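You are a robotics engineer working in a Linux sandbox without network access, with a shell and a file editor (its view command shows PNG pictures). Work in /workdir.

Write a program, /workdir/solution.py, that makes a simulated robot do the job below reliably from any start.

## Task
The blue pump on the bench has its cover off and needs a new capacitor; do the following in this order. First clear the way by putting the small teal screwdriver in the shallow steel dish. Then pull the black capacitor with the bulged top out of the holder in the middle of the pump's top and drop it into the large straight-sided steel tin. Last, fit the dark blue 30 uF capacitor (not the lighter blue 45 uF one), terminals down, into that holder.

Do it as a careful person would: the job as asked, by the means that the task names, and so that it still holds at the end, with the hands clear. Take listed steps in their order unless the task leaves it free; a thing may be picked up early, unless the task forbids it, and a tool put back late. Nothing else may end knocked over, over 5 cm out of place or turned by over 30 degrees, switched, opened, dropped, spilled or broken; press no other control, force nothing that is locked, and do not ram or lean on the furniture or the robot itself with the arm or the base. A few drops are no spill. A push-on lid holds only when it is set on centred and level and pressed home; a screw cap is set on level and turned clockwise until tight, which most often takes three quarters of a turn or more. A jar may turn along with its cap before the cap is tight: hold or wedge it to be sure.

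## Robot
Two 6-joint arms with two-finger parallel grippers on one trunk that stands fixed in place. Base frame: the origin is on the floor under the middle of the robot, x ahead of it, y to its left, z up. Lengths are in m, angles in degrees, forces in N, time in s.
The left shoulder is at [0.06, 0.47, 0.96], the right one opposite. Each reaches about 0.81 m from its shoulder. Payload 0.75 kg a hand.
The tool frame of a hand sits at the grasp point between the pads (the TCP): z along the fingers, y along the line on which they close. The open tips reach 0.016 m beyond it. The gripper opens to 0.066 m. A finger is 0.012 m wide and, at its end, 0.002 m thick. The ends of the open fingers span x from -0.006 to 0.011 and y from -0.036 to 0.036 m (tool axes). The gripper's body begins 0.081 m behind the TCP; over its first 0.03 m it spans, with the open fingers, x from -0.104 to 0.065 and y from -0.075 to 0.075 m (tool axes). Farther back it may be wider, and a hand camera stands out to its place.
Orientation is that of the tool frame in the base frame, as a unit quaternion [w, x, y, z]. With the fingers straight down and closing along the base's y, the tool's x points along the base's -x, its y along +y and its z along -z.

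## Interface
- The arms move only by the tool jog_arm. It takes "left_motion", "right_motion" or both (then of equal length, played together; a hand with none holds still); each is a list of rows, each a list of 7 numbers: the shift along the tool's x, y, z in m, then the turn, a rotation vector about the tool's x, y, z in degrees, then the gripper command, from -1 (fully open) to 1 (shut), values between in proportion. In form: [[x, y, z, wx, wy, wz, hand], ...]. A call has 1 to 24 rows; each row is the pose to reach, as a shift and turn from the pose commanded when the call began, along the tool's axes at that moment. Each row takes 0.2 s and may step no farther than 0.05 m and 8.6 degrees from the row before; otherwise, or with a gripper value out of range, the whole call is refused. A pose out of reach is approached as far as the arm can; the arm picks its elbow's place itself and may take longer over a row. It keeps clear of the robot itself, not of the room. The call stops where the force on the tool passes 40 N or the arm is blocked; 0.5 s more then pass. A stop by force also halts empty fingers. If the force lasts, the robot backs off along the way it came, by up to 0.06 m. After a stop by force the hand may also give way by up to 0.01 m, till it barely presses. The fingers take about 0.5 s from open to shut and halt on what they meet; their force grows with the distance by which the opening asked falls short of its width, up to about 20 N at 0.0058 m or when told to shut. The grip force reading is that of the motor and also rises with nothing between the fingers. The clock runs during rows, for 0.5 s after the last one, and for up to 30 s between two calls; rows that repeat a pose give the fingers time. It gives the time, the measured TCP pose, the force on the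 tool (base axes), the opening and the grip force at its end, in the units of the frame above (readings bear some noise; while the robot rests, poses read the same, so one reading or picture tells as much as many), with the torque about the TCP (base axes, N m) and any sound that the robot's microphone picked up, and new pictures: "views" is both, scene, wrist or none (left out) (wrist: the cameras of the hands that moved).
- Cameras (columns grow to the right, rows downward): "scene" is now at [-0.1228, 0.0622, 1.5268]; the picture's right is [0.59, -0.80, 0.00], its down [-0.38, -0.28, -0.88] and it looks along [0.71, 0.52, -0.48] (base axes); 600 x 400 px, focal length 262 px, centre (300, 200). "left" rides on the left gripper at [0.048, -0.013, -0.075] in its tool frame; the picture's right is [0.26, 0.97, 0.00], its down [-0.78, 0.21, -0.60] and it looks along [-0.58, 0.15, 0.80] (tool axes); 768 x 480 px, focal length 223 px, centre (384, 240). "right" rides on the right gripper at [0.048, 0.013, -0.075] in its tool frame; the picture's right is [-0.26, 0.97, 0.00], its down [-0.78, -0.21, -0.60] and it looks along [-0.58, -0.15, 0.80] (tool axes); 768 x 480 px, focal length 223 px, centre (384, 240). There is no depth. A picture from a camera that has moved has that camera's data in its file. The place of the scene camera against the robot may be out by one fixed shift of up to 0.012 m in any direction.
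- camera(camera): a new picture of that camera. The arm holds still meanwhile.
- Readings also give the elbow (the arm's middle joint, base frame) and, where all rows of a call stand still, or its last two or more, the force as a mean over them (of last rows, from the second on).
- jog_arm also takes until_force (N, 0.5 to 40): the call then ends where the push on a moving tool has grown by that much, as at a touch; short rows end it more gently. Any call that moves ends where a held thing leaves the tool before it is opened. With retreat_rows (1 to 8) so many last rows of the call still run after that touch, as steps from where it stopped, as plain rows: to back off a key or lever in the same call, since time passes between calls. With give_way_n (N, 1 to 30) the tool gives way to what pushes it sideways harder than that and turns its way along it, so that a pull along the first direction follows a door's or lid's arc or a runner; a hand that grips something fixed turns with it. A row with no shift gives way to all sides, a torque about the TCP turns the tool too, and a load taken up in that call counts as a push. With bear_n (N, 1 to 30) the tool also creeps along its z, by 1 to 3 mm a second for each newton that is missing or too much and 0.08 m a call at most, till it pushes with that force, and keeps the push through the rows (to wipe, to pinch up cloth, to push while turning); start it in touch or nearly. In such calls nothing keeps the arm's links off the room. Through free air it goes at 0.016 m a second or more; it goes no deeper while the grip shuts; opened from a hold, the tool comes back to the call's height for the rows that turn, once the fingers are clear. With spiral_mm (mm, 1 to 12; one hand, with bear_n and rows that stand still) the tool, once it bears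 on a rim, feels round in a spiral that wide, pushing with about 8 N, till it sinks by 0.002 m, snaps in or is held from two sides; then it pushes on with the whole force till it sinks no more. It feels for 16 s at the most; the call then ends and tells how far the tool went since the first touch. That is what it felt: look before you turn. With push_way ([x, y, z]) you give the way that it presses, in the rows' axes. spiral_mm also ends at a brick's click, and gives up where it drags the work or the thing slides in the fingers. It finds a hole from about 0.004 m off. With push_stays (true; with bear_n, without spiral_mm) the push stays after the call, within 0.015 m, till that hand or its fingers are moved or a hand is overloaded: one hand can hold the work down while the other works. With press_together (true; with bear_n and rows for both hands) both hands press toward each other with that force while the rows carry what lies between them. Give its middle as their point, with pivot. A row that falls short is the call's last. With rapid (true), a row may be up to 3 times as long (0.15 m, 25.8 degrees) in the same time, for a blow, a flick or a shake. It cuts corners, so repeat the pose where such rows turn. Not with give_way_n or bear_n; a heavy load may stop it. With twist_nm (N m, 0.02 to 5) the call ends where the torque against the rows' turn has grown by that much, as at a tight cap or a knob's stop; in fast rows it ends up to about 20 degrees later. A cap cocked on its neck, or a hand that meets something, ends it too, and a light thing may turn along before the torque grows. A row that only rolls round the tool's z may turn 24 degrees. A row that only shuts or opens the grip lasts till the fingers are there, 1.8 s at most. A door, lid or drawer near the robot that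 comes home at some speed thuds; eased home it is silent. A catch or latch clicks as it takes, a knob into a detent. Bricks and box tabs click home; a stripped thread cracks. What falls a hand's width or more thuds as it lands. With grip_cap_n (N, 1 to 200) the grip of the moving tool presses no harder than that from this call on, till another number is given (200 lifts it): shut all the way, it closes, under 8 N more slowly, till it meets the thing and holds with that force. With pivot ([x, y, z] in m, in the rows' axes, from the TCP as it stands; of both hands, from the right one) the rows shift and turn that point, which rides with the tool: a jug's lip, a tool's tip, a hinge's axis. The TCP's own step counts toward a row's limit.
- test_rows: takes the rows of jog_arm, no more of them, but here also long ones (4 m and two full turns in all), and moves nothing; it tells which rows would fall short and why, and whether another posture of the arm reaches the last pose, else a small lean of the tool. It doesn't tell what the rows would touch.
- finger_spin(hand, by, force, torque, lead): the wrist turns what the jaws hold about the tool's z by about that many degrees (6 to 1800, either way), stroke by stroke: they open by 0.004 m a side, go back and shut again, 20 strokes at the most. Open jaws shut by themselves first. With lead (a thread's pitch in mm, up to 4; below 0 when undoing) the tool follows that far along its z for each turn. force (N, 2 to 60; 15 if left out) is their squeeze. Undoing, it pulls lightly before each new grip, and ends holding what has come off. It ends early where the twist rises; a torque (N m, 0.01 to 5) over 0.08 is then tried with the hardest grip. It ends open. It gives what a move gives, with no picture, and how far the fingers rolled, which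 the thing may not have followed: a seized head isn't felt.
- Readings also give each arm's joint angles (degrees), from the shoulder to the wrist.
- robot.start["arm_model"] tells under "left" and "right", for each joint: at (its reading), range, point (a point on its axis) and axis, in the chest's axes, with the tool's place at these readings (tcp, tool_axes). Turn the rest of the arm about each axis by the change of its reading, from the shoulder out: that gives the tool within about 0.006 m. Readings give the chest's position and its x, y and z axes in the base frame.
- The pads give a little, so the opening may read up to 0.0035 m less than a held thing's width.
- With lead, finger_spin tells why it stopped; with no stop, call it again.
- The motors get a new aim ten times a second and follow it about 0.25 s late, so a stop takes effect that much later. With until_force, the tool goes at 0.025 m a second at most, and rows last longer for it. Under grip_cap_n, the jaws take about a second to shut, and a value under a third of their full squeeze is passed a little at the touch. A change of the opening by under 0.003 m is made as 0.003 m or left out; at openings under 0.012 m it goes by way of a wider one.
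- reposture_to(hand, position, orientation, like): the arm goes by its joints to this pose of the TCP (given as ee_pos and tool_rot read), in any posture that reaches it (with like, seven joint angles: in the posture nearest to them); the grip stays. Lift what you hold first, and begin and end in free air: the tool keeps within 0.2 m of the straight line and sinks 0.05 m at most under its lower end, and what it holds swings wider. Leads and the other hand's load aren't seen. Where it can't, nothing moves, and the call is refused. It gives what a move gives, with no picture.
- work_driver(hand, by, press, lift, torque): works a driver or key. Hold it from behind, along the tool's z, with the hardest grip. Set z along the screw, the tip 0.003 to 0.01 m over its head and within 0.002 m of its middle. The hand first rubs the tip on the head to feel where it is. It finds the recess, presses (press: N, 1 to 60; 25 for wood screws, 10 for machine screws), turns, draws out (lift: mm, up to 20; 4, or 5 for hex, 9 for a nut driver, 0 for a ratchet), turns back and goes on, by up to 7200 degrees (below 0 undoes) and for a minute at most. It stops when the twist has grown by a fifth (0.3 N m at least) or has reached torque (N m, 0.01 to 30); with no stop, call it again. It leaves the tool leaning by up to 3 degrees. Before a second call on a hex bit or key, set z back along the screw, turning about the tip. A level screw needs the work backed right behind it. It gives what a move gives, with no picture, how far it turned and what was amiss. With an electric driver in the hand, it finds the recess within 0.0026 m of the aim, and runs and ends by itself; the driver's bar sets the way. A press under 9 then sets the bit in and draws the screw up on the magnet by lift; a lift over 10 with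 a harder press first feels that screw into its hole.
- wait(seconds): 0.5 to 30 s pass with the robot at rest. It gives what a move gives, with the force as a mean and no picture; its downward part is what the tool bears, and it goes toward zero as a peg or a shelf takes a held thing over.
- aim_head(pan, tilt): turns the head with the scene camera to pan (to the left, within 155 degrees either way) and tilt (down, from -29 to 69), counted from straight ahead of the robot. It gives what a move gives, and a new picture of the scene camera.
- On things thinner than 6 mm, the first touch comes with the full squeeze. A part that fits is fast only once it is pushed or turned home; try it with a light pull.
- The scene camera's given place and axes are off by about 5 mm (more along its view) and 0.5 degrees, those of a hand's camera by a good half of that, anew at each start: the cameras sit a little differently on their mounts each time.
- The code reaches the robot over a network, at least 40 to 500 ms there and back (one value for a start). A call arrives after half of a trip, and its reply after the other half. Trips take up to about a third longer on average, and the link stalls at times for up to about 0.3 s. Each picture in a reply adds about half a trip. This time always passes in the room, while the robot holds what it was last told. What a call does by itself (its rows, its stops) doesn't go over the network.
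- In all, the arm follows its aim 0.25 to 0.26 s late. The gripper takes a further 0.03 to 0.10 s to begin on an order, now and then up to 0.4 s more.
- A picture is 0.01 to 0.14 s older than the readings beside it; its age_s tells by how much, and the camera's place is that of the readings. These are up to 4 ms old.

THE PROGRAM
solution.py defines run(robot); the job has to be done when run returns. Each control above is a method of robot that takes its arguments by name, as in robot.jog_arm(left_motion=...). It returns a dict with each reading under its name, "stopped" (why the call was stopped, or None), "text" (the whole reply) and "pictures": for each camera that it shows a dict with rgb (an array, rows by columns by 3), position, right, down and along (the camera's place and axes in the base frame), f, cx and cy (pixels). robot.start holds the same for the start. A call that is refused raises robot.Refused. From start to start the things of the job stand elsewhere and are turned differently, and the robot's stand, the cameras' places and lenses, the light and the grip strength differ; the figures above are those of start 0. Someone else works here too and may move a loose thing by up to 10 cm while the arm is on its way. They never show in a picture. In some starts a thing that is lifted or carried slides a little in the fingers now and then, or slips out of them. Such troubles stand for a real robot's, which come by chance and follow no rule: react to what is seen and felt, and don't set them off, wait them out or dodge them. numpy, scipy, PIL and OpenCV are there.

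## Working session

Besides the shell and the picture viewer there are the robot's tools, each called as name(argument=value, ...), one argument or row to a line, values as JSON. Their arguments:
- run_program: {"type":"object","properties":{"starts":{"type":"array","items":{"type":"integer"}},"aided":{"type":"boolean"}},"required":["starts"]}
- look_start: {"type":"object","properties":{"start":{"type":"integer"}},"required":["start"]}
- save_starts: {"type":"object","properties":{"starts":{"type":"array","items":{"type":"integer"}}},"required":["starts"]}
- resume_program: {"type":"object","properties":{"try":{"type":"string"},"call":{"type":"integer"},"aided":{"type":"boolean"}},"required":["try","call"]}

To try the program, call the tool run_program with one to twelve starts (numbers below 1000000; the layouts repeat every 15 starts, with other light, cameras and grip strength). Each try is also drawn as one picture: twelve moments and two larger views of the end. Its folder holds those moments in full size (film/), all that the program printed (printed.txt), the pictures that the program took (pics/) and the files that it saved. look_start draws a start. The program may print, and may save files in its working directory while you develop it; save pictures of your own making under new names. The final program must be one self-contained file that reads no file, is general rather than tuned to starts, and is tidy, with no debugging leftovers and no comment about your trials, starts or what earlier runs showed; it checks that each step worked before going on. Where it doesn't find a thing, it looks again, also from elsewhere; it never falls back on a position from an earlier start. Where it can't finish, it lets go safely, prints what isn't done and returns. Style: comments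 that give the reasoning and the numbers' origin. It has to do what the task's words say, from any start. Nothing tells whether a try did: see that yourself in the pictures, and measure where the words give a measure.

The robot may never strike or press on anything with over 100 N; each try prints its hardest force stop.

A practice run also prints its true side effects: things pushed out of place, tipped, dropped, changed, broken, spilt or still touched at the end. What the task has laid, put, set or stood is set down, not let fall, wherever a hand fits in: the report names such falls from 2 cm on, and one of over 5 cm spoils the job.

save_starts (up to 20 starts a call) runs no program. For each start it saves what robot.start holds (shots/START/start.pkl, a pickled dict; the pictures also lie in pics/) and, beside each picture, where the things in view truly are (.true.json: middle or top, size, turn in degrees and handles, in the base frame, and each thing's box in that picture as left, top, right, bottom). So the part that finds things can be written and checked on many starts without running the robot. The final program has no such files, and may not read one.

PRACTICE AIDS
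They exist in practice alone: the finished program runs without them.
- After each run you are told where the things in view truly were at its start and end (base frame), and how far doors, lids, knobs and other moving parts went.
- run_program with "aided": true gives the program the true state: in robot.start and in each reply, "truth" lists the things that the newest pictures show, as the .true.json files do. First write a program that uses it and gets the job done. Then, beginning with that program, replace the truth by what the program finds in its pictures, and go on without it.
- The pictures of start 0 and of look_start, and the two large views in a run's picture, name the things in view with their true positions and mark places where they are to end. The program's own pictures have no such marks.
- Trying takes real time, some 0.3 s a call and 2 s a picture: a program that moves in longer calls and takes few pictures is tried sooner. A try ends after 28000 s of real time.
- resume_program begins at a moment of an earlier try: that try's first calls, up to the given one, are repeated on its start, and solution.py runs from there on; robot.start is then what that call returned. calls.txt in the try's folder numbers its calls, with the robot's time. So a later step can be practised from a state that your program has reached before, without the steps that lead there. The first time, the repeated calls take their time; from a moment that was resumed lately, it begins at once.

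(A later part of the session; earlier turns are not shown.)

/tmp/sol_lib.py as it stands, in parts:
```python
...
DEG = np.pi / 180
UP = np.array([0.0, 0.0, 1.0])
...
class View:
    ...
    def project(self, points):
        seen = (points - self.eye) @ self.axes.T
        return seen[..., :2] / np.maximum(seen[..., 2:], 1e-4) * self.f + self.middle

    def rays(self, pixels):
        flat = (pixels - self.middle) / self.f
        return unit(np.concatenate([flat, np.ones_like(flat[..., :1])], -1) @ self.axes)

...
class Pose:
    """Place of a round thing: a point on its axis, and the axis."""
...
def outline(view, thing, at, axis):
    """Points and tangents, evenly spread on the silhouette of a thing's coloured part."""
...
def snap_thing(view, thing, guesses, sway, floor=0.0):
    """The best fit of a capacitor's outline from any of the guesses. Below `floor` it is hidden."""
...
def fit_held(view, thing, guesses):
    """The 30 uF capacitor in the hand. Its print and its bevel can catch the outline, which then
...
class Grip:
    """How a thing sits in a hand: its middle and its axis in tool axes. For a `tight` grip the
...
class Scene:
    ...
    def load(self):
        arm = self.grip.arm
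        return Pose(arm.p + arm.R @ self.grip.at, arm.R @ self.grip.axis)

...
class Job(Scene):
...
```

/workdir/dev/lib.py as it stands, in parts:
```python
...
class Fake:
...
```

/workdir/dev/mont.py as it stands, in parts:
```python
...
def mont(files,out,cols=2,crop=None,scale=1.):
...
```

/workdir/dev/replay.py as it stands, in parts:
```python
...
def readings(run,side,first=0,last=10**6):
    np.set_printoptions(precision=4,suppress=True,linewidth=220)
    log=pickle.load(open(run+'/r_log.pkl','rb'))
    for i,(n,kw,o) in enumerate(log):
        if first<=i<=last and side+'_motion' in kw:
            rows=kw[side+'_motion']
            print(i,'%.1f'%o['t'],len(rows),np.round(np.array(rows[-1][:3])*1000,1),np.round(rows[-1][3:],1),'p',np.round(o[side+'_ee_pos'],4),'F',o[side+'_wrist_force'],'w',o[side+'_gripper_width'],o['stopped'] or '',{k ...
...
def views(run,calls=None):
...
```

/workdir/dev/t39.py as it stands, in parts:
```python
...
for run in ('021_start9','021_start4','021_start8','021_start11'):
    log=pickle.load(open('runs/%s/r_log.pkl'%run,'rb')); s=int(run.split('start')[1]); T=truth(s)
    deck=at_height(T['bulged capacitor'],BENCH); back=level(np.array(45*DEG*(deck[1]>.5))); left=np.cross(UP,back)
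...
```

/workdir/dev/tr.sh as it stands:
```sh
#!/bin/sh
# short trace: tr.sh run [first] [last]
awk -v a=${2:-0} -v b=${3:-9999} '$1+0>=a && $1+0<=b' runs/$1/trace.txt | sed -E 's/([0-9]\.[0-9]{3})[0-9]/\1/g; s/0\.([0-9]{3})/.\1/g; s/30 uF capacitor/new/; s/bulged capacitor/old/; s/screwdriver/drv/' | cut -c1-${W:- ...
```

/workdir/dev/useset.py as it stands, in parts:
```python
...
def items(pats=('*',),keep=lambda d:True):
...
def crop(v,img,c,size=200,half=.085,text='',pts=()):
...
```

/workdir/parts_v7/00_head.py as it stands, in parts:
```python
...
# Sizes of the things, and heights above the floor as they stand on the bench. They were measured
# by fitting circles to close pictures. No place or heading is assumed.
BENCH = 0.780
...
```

View /workdir/pics/m.png

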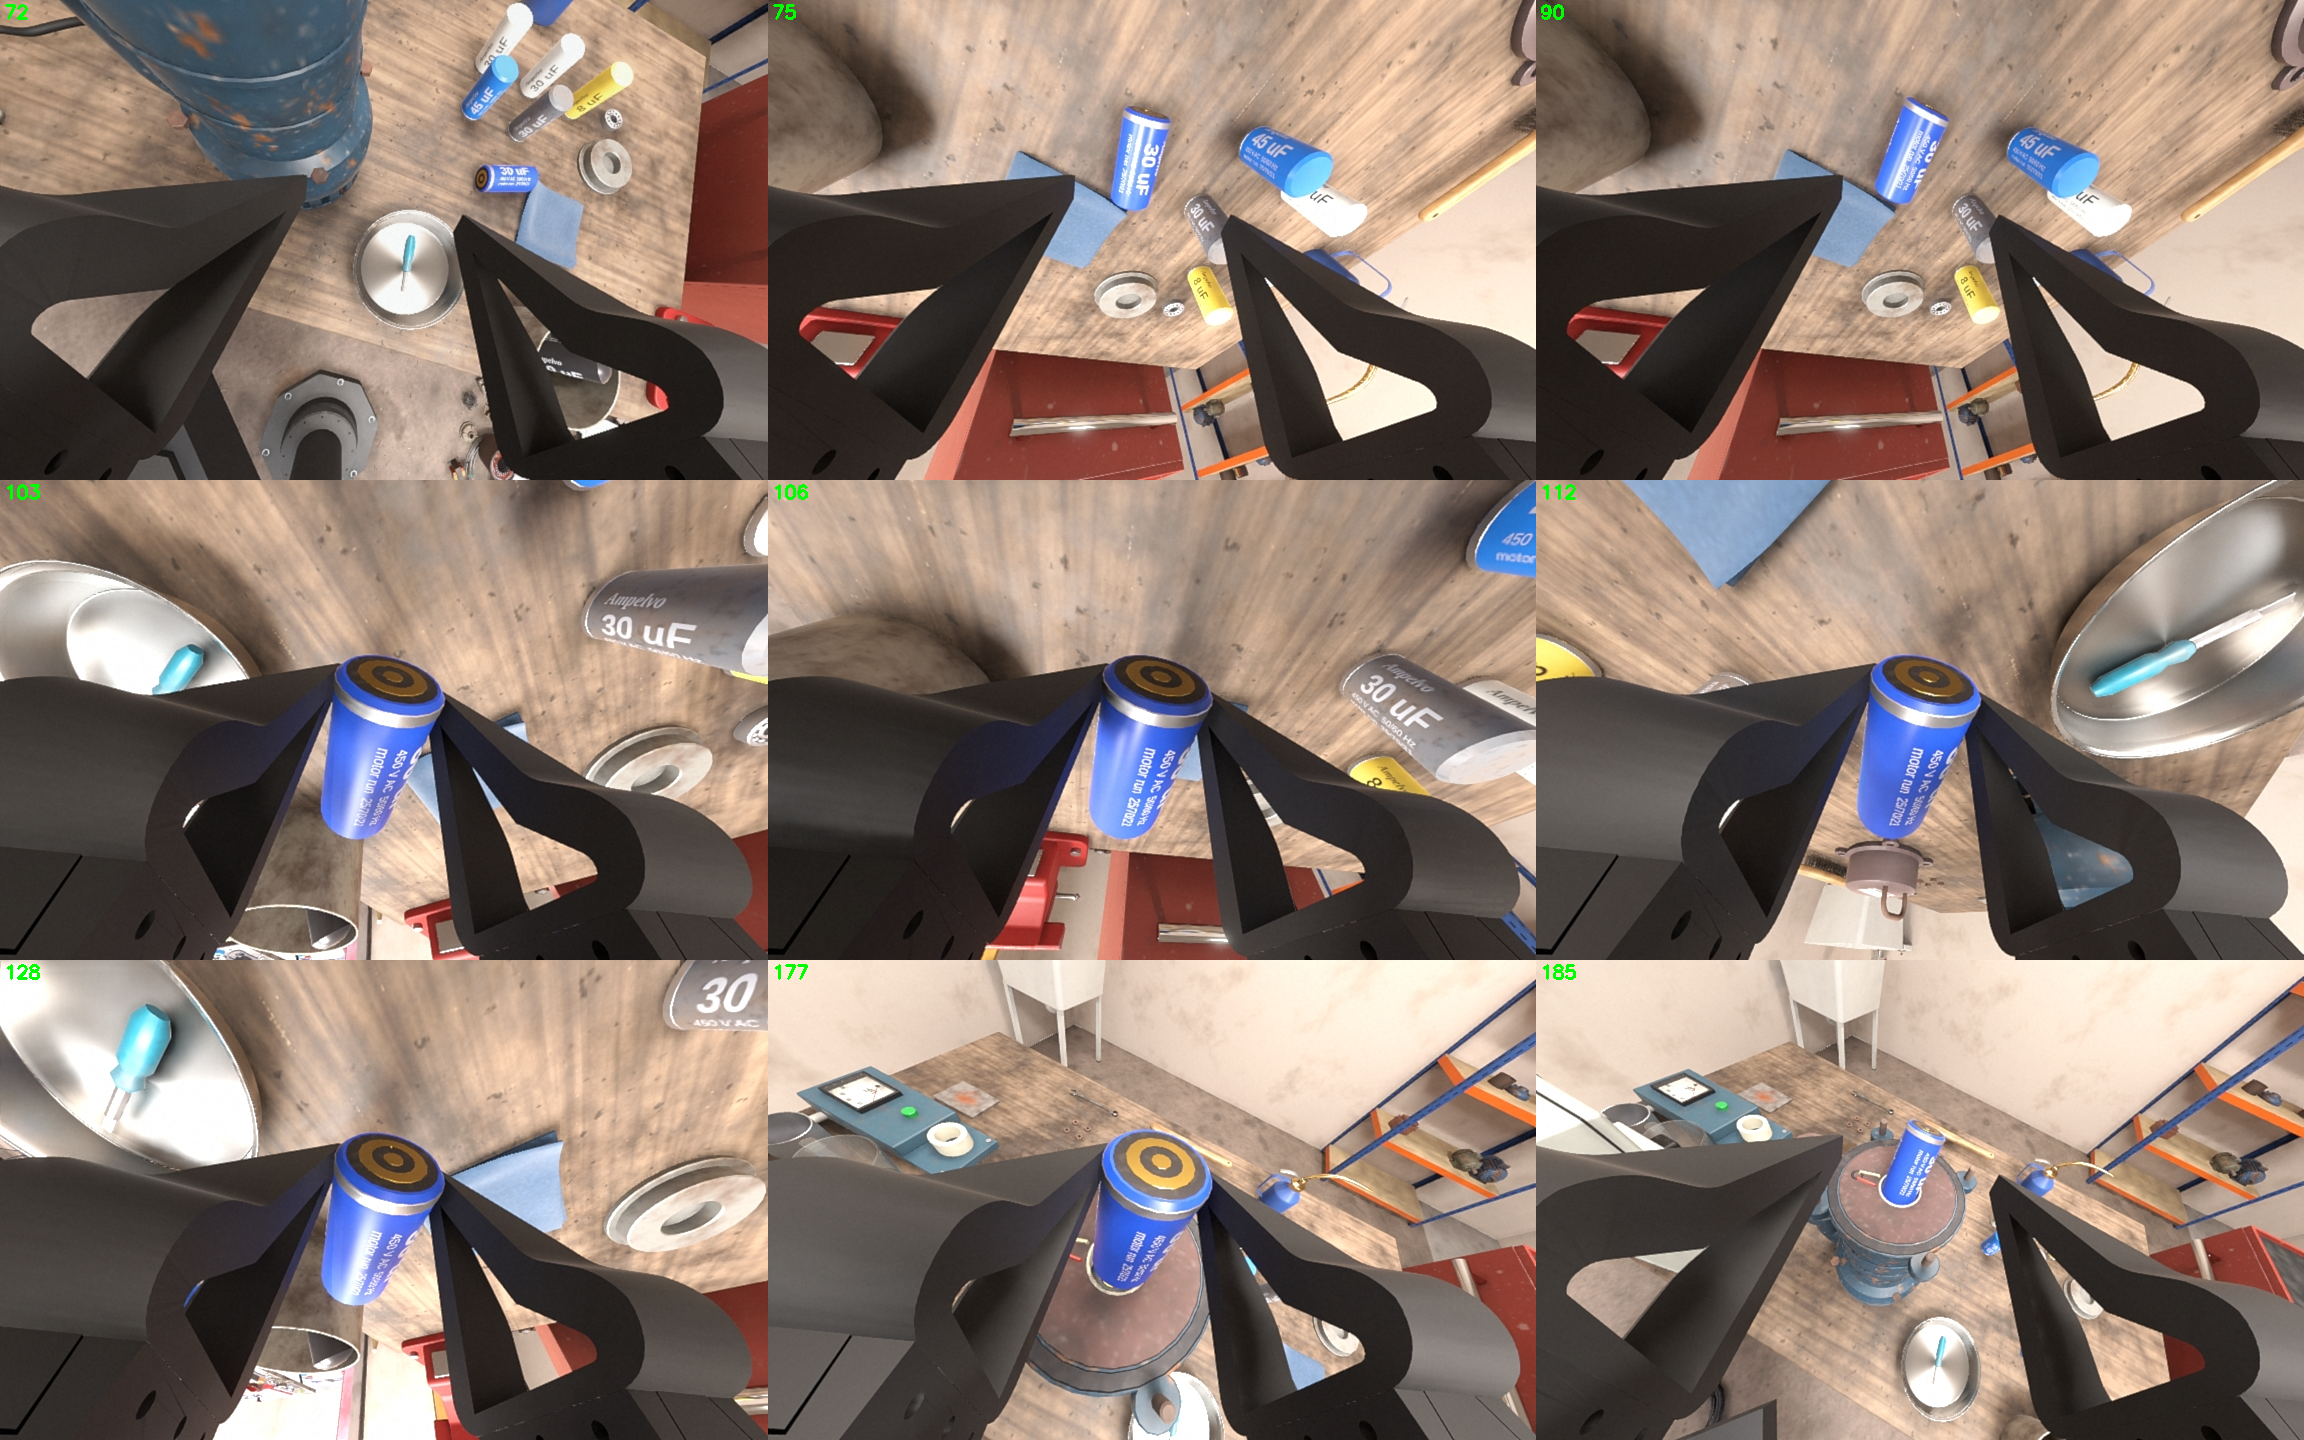

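```bash
cd /workdir && W=170 dev/tr.sh 029_start9 86 116 | grep -v "trouble\|(("; python3 - <<'EOF'
from dev.replay import *
readings('runs/029_start9','left',92,106)
log=pickle.load(open('runs/029_start9/r_log.pkl','rb'))
has=[i for i,l in enumerate(log) if l[2].get('pictures')]
for i in has:
    t=[t for t in log[i][2]['truth'] if t['name']==CAP]
    if t and 82<i<120: print(i,t[0]['centre'],t[0].get('tilt'),end='; ')
ims=[]
for run,calls in (('029_start9',[c for c in has if 86<c<112][:5]),('029_start8',(88,93,96,103))):
    log=pickle.load(open('runs/%s/r_log.pkl'%run,'rb'))
    for c in calls:
        a=np.array(list(log[c][2]['pictures'].values())[0]['rgb']).copy(); cv2.putText(a,run[4:]+' %d'%c,(4,18),0,.6,(0,255,0),2); ims.append(cv2.resize(a,None,fx=.75,fy=.75))
mont(ims,'pics/m.png',cols=3)
EOF
W=170 dev/tr.sh 029_start8 86 106 | grep load
```

```text
86 new 15 (0.79 [.631 .040 .783] [.970 .237 -.034])
86 plan 9.10 8.37 0.73 left 28.00 0.00  True [.515 .255 1.049] 0.00 -60.00
89 new 17 (0.81 [.607 .045 .792] [.970 .241 -.016])
89 plan inf 5.82 2.87 left -152.00 0.00  False [.343 .376 .780] 0.00 -135.00
93 new 20 (0.88 [.607 .044 .799] [.967 .249 .043])
95 new 4 (0.86 [.608 .045 .799] [.968 .249 .024])
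101 plan inf None 3.21 left -152.00 0.00  False [.343 .376 .780] 0.00 -135.00
108 load 0.98 [-.015 .004 .014] [-.866 .048 .497]
110 load 0.99 [-.015 .004 .014] [-.865 .043 .499]
116 new 22 (0.91 [.334 .365 .796] [.671 .741 .006])
116 plan 2.68 2.11 0.56 left 28.00 0.00  True [.515 .255 1.049] 0.00 -60.00
92 157.6 1 [6.8 6.2 7.2] [-0.8  0.7  0.3 -0.8] p [0.5718 0.0517 0.8597] F [4.9, -6.8, 4.9] w 0.0609  
94 160.2 4 [ 2.7 -0.3 40. ] [-0.   0.2 -0.3 -0.8] p [0.5888 0.0498 0.8192] F [-23.0, 21.3, 2.0] w 0.0609  
96 162.4 2 [ 0.7 -0.9 12.2] [ 0.3  0.2  0.1 -0.8] p [0.5946 0.0476 0.8087] F [-25.0, 22.2, 3.3] w 0.0609  
97 163.5 1 [7.2 1.3 6.2] [-0.1 -0.1  0.8 -0.8] p [0.5956 0.0465 0.8059] F [16.5, -15.4, 7.6] w 0.0612  
98 165.3 4 [0. 0. 0.] [0. 0. 0. 1.] p [0.5952 0.0464 0.8052] F [-22.0, 22.1, 4.4] w 0.0395  
99 166.7 3 [-29.3 -13.  -43.6] [ 1.4 -1.3 -0.8  1. ] p [0.5927 0.0477 0.8206] F [-4.8, 3.4, -9.2] w 0.0395  
100 168.2 2 [-5.4  0.  -7.6] [-0.1 -0.7  0.3  1. ] p [0.5939 0.0484 0.8316] F [-3.4, 4.1, -0.1] w 0.0395 stopped in row 2 (left hand): the force on the tool passed its limit at 40 N (the readings are from after the stop); the commanded pose is now the measured one 
101 170.1 5 [-32.3 -11.4 -53.4] [ 0.7 -0.7 -0.7  1. ] p [0.592  0.0494 0.8673] F [6.3, -6.1, -8.5] w 0.0395  
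102 173.8 3 [ -30.3   -7.7 -112.3] [-0.1 -0.  -0.5  1. ] p [0.5647 0.058  0.9802] F [-1.4, 2.6, -9.9] w 0.0388  
103 178.4 18 [ -52.5   15.8 -289.3] [ 24.4 -44.4  82.3   1. ] p [0.4547 0.1088 1.2656] F [14.2, -12.2, 11.1] w 0.0388  
104 180.6 7 [ -25.1   17.  -101.5] [-14.7  -8.2  31.7   1. ] p [0.3927 0.1718 1.3345] F [10.3, -7.2, 9.0] w 0.0388  
105 184.4 15 [ 159.9 -216.4 -119. ] [87.8 10.8  5.6  1. ] p [0.3649 0.3351 1.0957] F [-13.2, 3.3, -10.9] w 0.0388  
106 187.6 11 [ 41.7 -38.2  47.3] [17.4 17.2 57.3  1. ] p [0.3649 0.3899 1.0416] F [12.3, -5.2, 3.0] w 0.0388  
86 [0.627, 0.056, 0.8] 90; 89 [0.627, 0.056, 0.8] 90; 93 [0.627, 0.056, 0.8] 90; 95 [0.627, 0.056, 0.8] 90; 108 [0.339, 0.375, 0.861] 113; 110 [0.336, 0.379, 0.841] 112; 116 [0.336, 0.38, 0.8] 90; 88 load 0.99 [.016 -.001 .013] [.759 .012 .650]
93 load 0.95 [.015 -.001 .014] [.762 .010 .647]
96 load 0.94 [.015 -.001 .013] [.759 .013 .650]
103 load 0.96 [.014 -.002 .014] [.766 .010 .642]
```

View /workdir/pics/m.png

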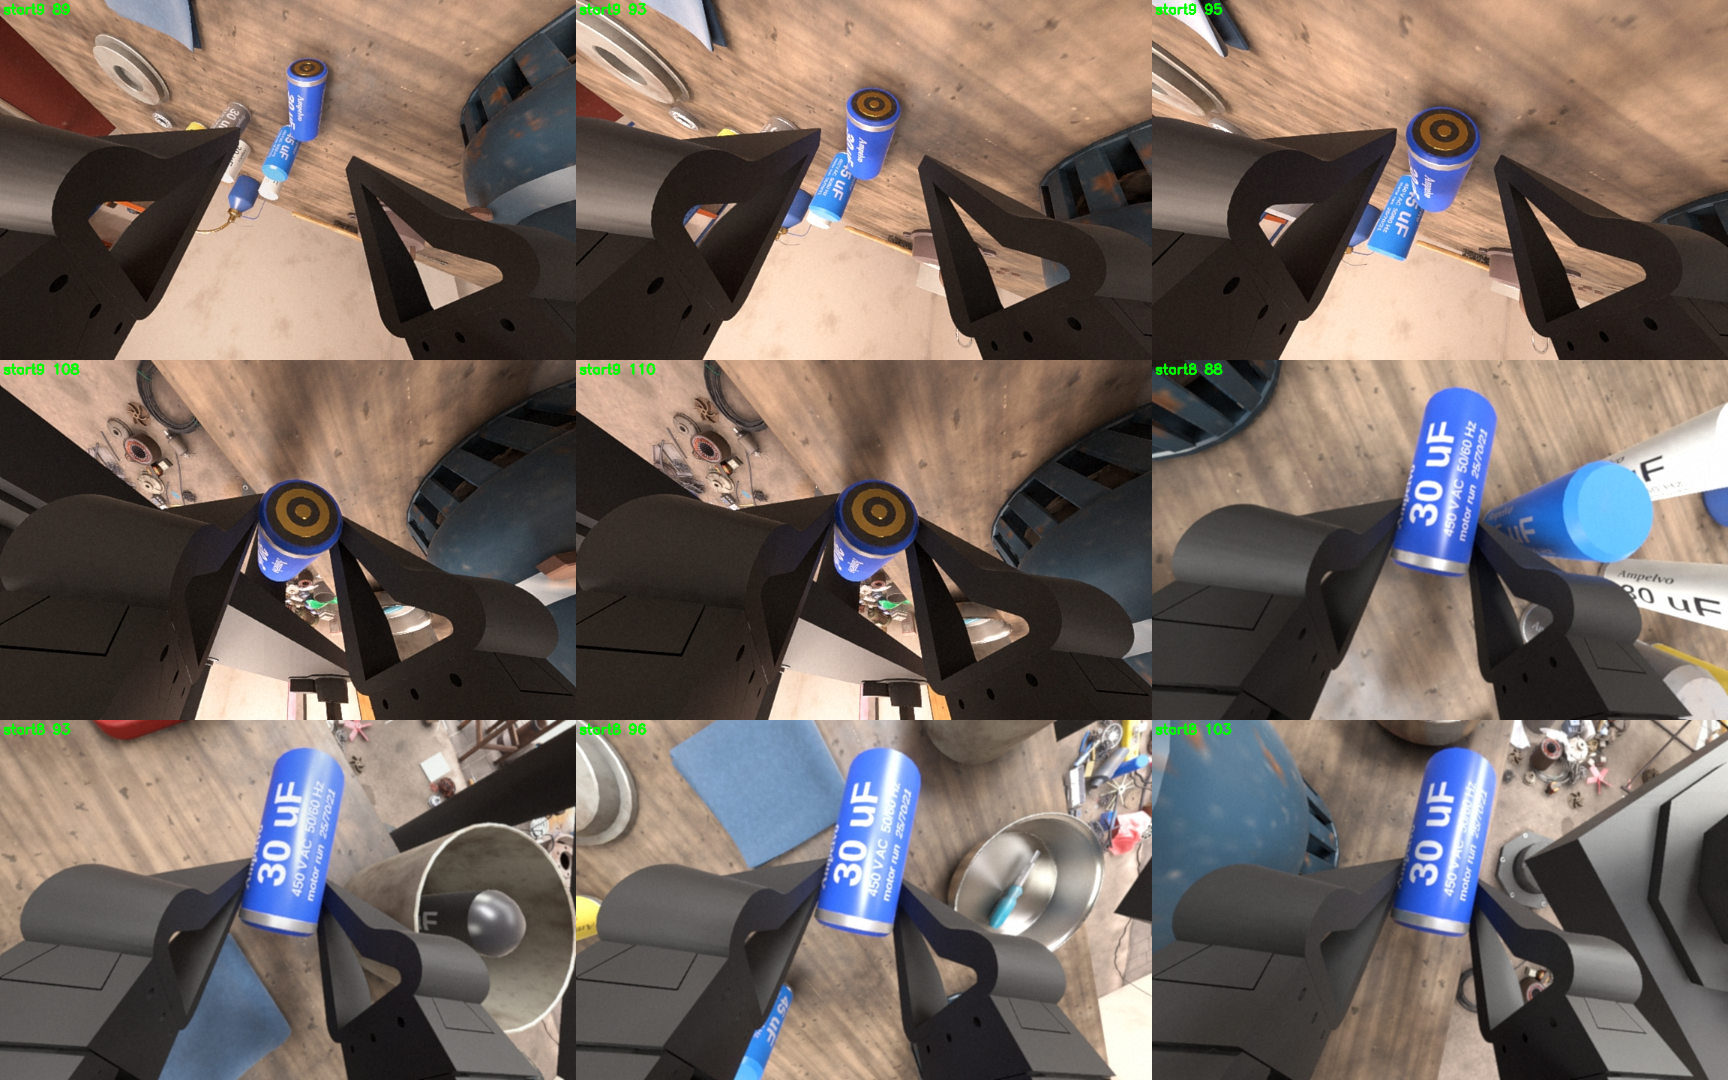

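```bash
cd /workdir && cat > dev/t67.py <<'EOF'
from dev.replay import *
from dev.useset import crop
ims=[]; im2=[]
for run,calls,g0 in (('029_start11',(85,101,103,128),([-.018,0,.003],[-1,0,0])),):
    run='runs/'+run; log=pickle.load(open(run+'/r_log.pkl','rb'))
    job=Job(Fake(log[0][2])); th=job.held=job.new; job.new.pose=Pose(np.zeros(3),UP)
    for v in views(run,calls):
        job.grip=Grip(v.arm,np.array(g0[0]),np.array(g0[1],float)); a=job.load(); clear=v.clear
        gs=[a]+[Pose(a.at-s*UP,a.axis) for s in (.012,.025)]
        p1=snap_thing(v,th,gs,2*DEG); p2=fit_held(v,th,gs)
        for p in p1,p2: print(v.i,'%.2f'%p.fit,fmt((p.at-v.arm.p)@v.arm.R),fmt(p.axis@v.arm.R))
        c=a.at
        ims.append(crop(v,v.rgb*(.5+.5*clear[...,None]),c,380,.06,run[5:]+' %d'%v.i,[(outline(v,th,p1.at,p1.axis)[0],(255,0,0)),(outline(v,th,p2.at,p2.axis)[0],(0,255,0))]))
        im2.append(crop(v,v.navy*400+60,c,380,.06,str(v.i)))
mont(ims+im2,'pics/m.png',cols=4)
EOF
python3 -m dev.t67; cat dev/t62.py
```

```text
85 0.73 [-0.0161 0.0002 0.0005] [-0.9998 0.0007 -0.0187]
85 0.64 [-0.0251 -0.0001 0.0002] [-0.9918 0.0558 0.1150]
101 0.67 [-0.0248 0.0007 -0.0007] [-0.9994 0.0298 0.0160]
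101 0.63 [-0.0289 0.0011 -0.0034] [-0.9897 0.0235 0.1415]
103 0.66 [-0.0195 -0.0000 -0.0013] [-0.9999 0.0153 0.0054]
103 0.70 [-0.0191 0.0006 -0.0003] [-0.9950 -0.0254 -0.0962]
128 0.80 [-0.0199 -0.0004 0.0038] [-0.9990 -0.0322 0.0317]
128 0.80 [-0.0199 -0.0004 0.0038] [-0.9990 -0.0322 0.0317]
"""face test of the new cap"""
from dev.useset import *
ims=[]; up=[]
for job,v,d in items(sys.argv[1:] or ('*',),keep=lambda d:CAP in d['now']):
    t=d['T'][CAP]; c=np.array(t['centre']); dist=np.linalg.norm(c-v.eye); ax=axis_of(t)
    if dist>.42 or 12<t.get('tilt',0)<80: continue
    G=[p for z in (c[2]-job.new.height(ax),) for p in find_thing(v,job.new,at_height(c,z),.06)][:2] if dist>.16 else []
    P=[snap_thing(v,job.new,[Pose(c+s,ax)],2*DEG) for s in level_grid(np.zeros(3),.01,.01).reshape(-1,3)]+[snap_thing(v,job.new,[g],2*DEG) for g in G]
    pose=max(P,key=lambda p:p.fit)
    if pose.fit<.55: continue
    (radius, low), _, (_, high) = SLEEVE
    middle, half = pose.at + (low + high) / 2 * pose.axis, (high - low) / 2
    near = pose.axis * np.sign((v.eye - middle) @ pose.axis); face=middle+(half+.003)*near
    facing=unit(v.eye-face)@near; n=across(near,unit(v.eye-middle))[0]
    b=v.rgb[...,2]; F=circle(face,near,.007)[0]
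    side=middle+radius*n+np.linspace(-.8,.8,9)[:,None]*half*near
    ratio=np.median(v.sample(b,F))/np.median(v.sample(b,side)); blue=np.median(v.sample(v.blue,F))
    if t.get('tilt',0)<30: up.append((ratio,blue,facing,v.shows(F).mean()))
    elif facing>.1: ims.append(crop(v,v.rgb,pose.at,150,.06,'c%.2f r%.2f b%.2f'%(facing,ratio,blue),[(F[::6],(255,0,0))]))
up=np.array(up); print(len(up),np.percentile(up[up[:,2]>.3],(0,2,10,50,100),axis=0))
mont(ims,'pics/m.png',cols=10)
```

View /workdir/pics/m.png

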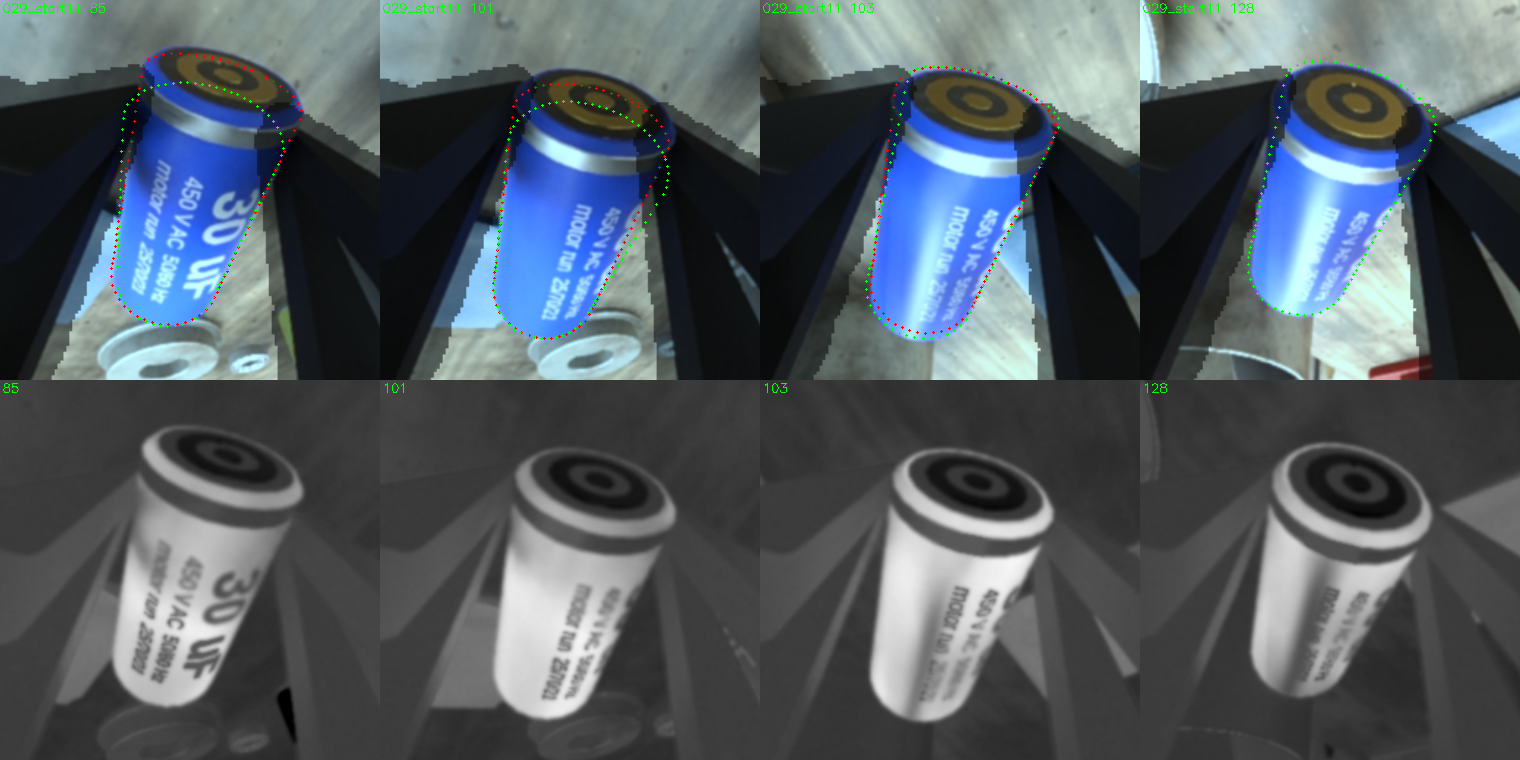

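```bash
cd /workdir && cat dev/useset.py dev/mkset.py; ls -la sets | head -50
```

```text
from dev.lib import *
import pickle,glob
from dev.rec import fmt
OLD='bulged capacitor'
def axis_of(t): 
    return UP if t.get('tilt',0)<30 else level(np.array((t['yaw']+90)*DEG))
def items(pats=('*',),keep=lambda d:True):
    for f in sorted(sum((glob.glob('/workdir/sets/%s.pkl'%p) for p in pats),[])):
        start,out=pickle.load(open(f,'rb')); first={}
        for d in out:
            for k,t in d['T'].items(): first.setdefault(k,t)
        for d in out:
            T=d['T']={**first,**d['T']}
            if not keep(d): continue
            job=Job(Fake(start)); arm=job.arms[d['side']=='right']; arm.offsets=d['offsets']; arm.casts=d['casts'][:-1]
            for a in job.arms: a.read(d['o'])
            job.deck=at_height(first[OLD]['centre'],DECK); job.yaw=np.array((first[OLD]['yaw']-130)*DEG)
            job.dish.at=at_height(T['nut dish']['centre'],DISH_TOP); job.tin.at=at_height(T['scrap tin']['centre'],TIN_TOP)
            job.old.last=job.deck
            v=View(d['o']['pictures'][arm.side],arm.blockers(),arm); v.tag='%s:%d'%(d['run'][1:].replace('_start','/'),d['i'])
            yield job,v,d
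def crop(v,img,c,size=200,half=.085,text='',pts=()):
    d=np.linalg.norm(c-v.eye); x,y=v.project(c); h=half*v.f/d; s=size/2/h
    M=np.array([[s,0,size/2-s*(x-.5)],[0,s,size/2-s*(y-.5)]]); img=np.clip(img,0,255).astype(np.uint8)
    a=cv2.warpAffine(img if img.ndim==3 else cv2.cvtColor(img,cv2.COLOR_GRAY2RGB),M,(size,size),flags=cv2.INTER_LINEAR)
    for P,col in pts:
        for u,w in (v.project(P)-[x,y])*s+size/2:
            if abs(u)<1e4 and abs(w)<1e4: cv2.circle(a,(int(u),int(w)),1,col,-1)
    cv2.putText(a,text,(2,12),0,.42,(0,255,0),1); return a
"""Collects hand pictures of aided runs with the truth and the calibration of that moment -> sets/RUN.pkl"""
from dev.replay import *
import re
os.makedirs('sets',exist_ok=True)
for run in sys.argv[1:]:
    log=pickle.load(open('runs/'+run+'/r_log.pkl','rb')); offs={}
    for l in open('runs/'+run+'/trace.txt'):
        w=l.split()
        if len(w)>2 and w[1]=='deck' and float(w[2])>.55: offs[int(w[0])]=np.array(re.findall(r'\[([^\]]*)\]',l)[-1].split(),float)*DEG
    arms={s:Arm(Fake(log[0][2]),s) for s in ('left','right')}; T={}; out=[]; got=[]
    for i,(n,kw,o) in enumerate(log):
        now={t['name']:t for t in o.get('truth') or []}; T.update(now)
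        if 'left_ee_pos' in o: last=o; [a.read(o) for a in arms.values()]
        if n=='camera':
            arm=arms[kw['camera']]
            if i in offs: arm.offsets=offs[i]; arm.read(last)
            v=View(o['pictures'][arm.side],(),arm); key=np.r_[v.eye,v.axes[2]*.1,*[T[k]['centre'] for k in ('bulged capacitor',CAP) if k in T]]
            if any(len(k)==len(key) and np.abs(k-key).max()<.015 for k in got): continue
            got.append(key)
            out.append(dict(i=i,run=run,o={k:x for k,x in {**last,**o}.items() if k!='truth'},side=arm.side,offsets=arm.offsets.copy(),casts=list(arm.casts),T=dict(T),now=set(now)))
    start={k:x for k,x in log[0][2].items() if k not in('pictures','truth')}
    pickle.dump((start,out),open('sets/'+run+'.pkl','wb')); print(run,len(out))
total 781728
drwxr-xr-x  2 agent agent     4096 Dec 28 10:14 .
drwxr-xr-x 16 agent agent     4096 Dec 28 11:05 ..
-rw-r--r--  1 agent agent 24415397 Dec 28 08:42 025_start10.pkl
-rw-r--r--  1 agent agent 26631904 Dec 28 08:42 025_start13.pkl
-rw-r--r--  1 agent agent 16651340 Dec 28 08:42 025_start6.pkl
-rw-r--r--  1 agent agent 47730783 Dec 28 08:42 025_start7.pkl
-rw-r--r--  1 agent agent 27747887 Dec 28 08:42 026_start0.pkl
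-rw-r--r--  1 agent agent 58838217 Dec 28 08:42 026_start1.pkl
-rw-r--r--  1 agent agent 32190517 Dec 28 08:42 026_start10.pkl
-rw-r--r--  1 agent agent 31090818 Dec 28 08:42 026_start12.pkl
-rw-r--r--  1 agent agent 19983960 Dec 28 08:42 026_start3.pkl
-rw-r--r--  1 agent agent 35526822 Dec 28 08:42 026_start6.pkl
-rw-r--r--  1 agent agent 38849084 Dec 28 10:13 027_start0.pkl
-rw-r--r--  1 agent agent 39960587 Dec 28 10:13 027_start1.pkl
-rw-r--r--  1 agent agent 38863071 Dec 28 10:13 027_start12.pkl
-rw-r--r--  1 agent agent 65513397 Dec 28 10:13 027_start3.pkl
-rw-r--r--  1 agent agent 36632838 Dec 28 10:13 027_start6.pkl
-rw-r--r--  1 agent agent 38855574 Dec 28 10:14 028_start0.pkl
-rw-r--r--  1 agent agent 38864305 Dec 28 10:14 028_start2.pkl
-rw-r--r--  1 agent agent 39970886 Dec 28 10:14 028_start4.pkl
-rw-r--r--  1 agent agent 52181345 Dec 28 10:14 028_start5.pkl
-rw-r--r--  1 agent agent 45519713 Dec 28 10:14 028_start8.pkl
-rw-r--r--  1 agent agent 44407178 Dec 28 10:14 028_start9.pkl
```

```bash
cd /workdir && python3 -m dev.mkset 029_start2 029_start5 029_start8 029_start9 029_start11 029_start13 && cat > dev/t68.py <<'EOF'
"""brass share round the near end of the new cap, in any pose"""
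from dev.useset import *
rows=[]
for job,v,d in items(sys.argv[1:] or ('*',),keep=lambda d:CAP in d['now']):
    t=d['T'][CAP]; c=np.array(t['centre']); dist=np.linalg.norm(c-v.eye)
    if dist>.42: continue
    # region: a ball of 30 mm round each possible end = just use a ball of 60 mm round the middle
    r,g,b=v.rgb.transpose(2,0,1); x,y=v.project(c)
    if not(0<x<768 and 0<y<480): continue
    ray=v.rays(v.pixels); off=c-v.eye; ball=(ray@off>np.sqrt(max(off@off-.055**2,0)))&(v.clear>0)
    tone=(np.minimum(r,1.3*g)-b)/(r+g+b+30)
    area=np.pi*(.013*v.f/max(dist-.02,.03))**2
    f=[(ball&(tone>k)).sum()/area for k in (.15,.2,.25,.3)]
    rows.append((f,t.get('tilt',0),crop(v,v.rgb,c,130,.065,'%.1f %.1f %.1f'%tuple(f[:3]),[]),v.tag))
pickle.dump(rows,open('/tmp/brass.pkl','wb'))
rows.sort(key=lambda r:-r[0][1]); print(len(rows))
mont([r[2] for r in rows[:150]],'pics/m.png',cols=15)
EOF
python3 -m dev.t68
```

```text
029_start2 35
029_start5 43
029_start8 39
029_start9 37
029_start11 46
029_start13 44
553
```

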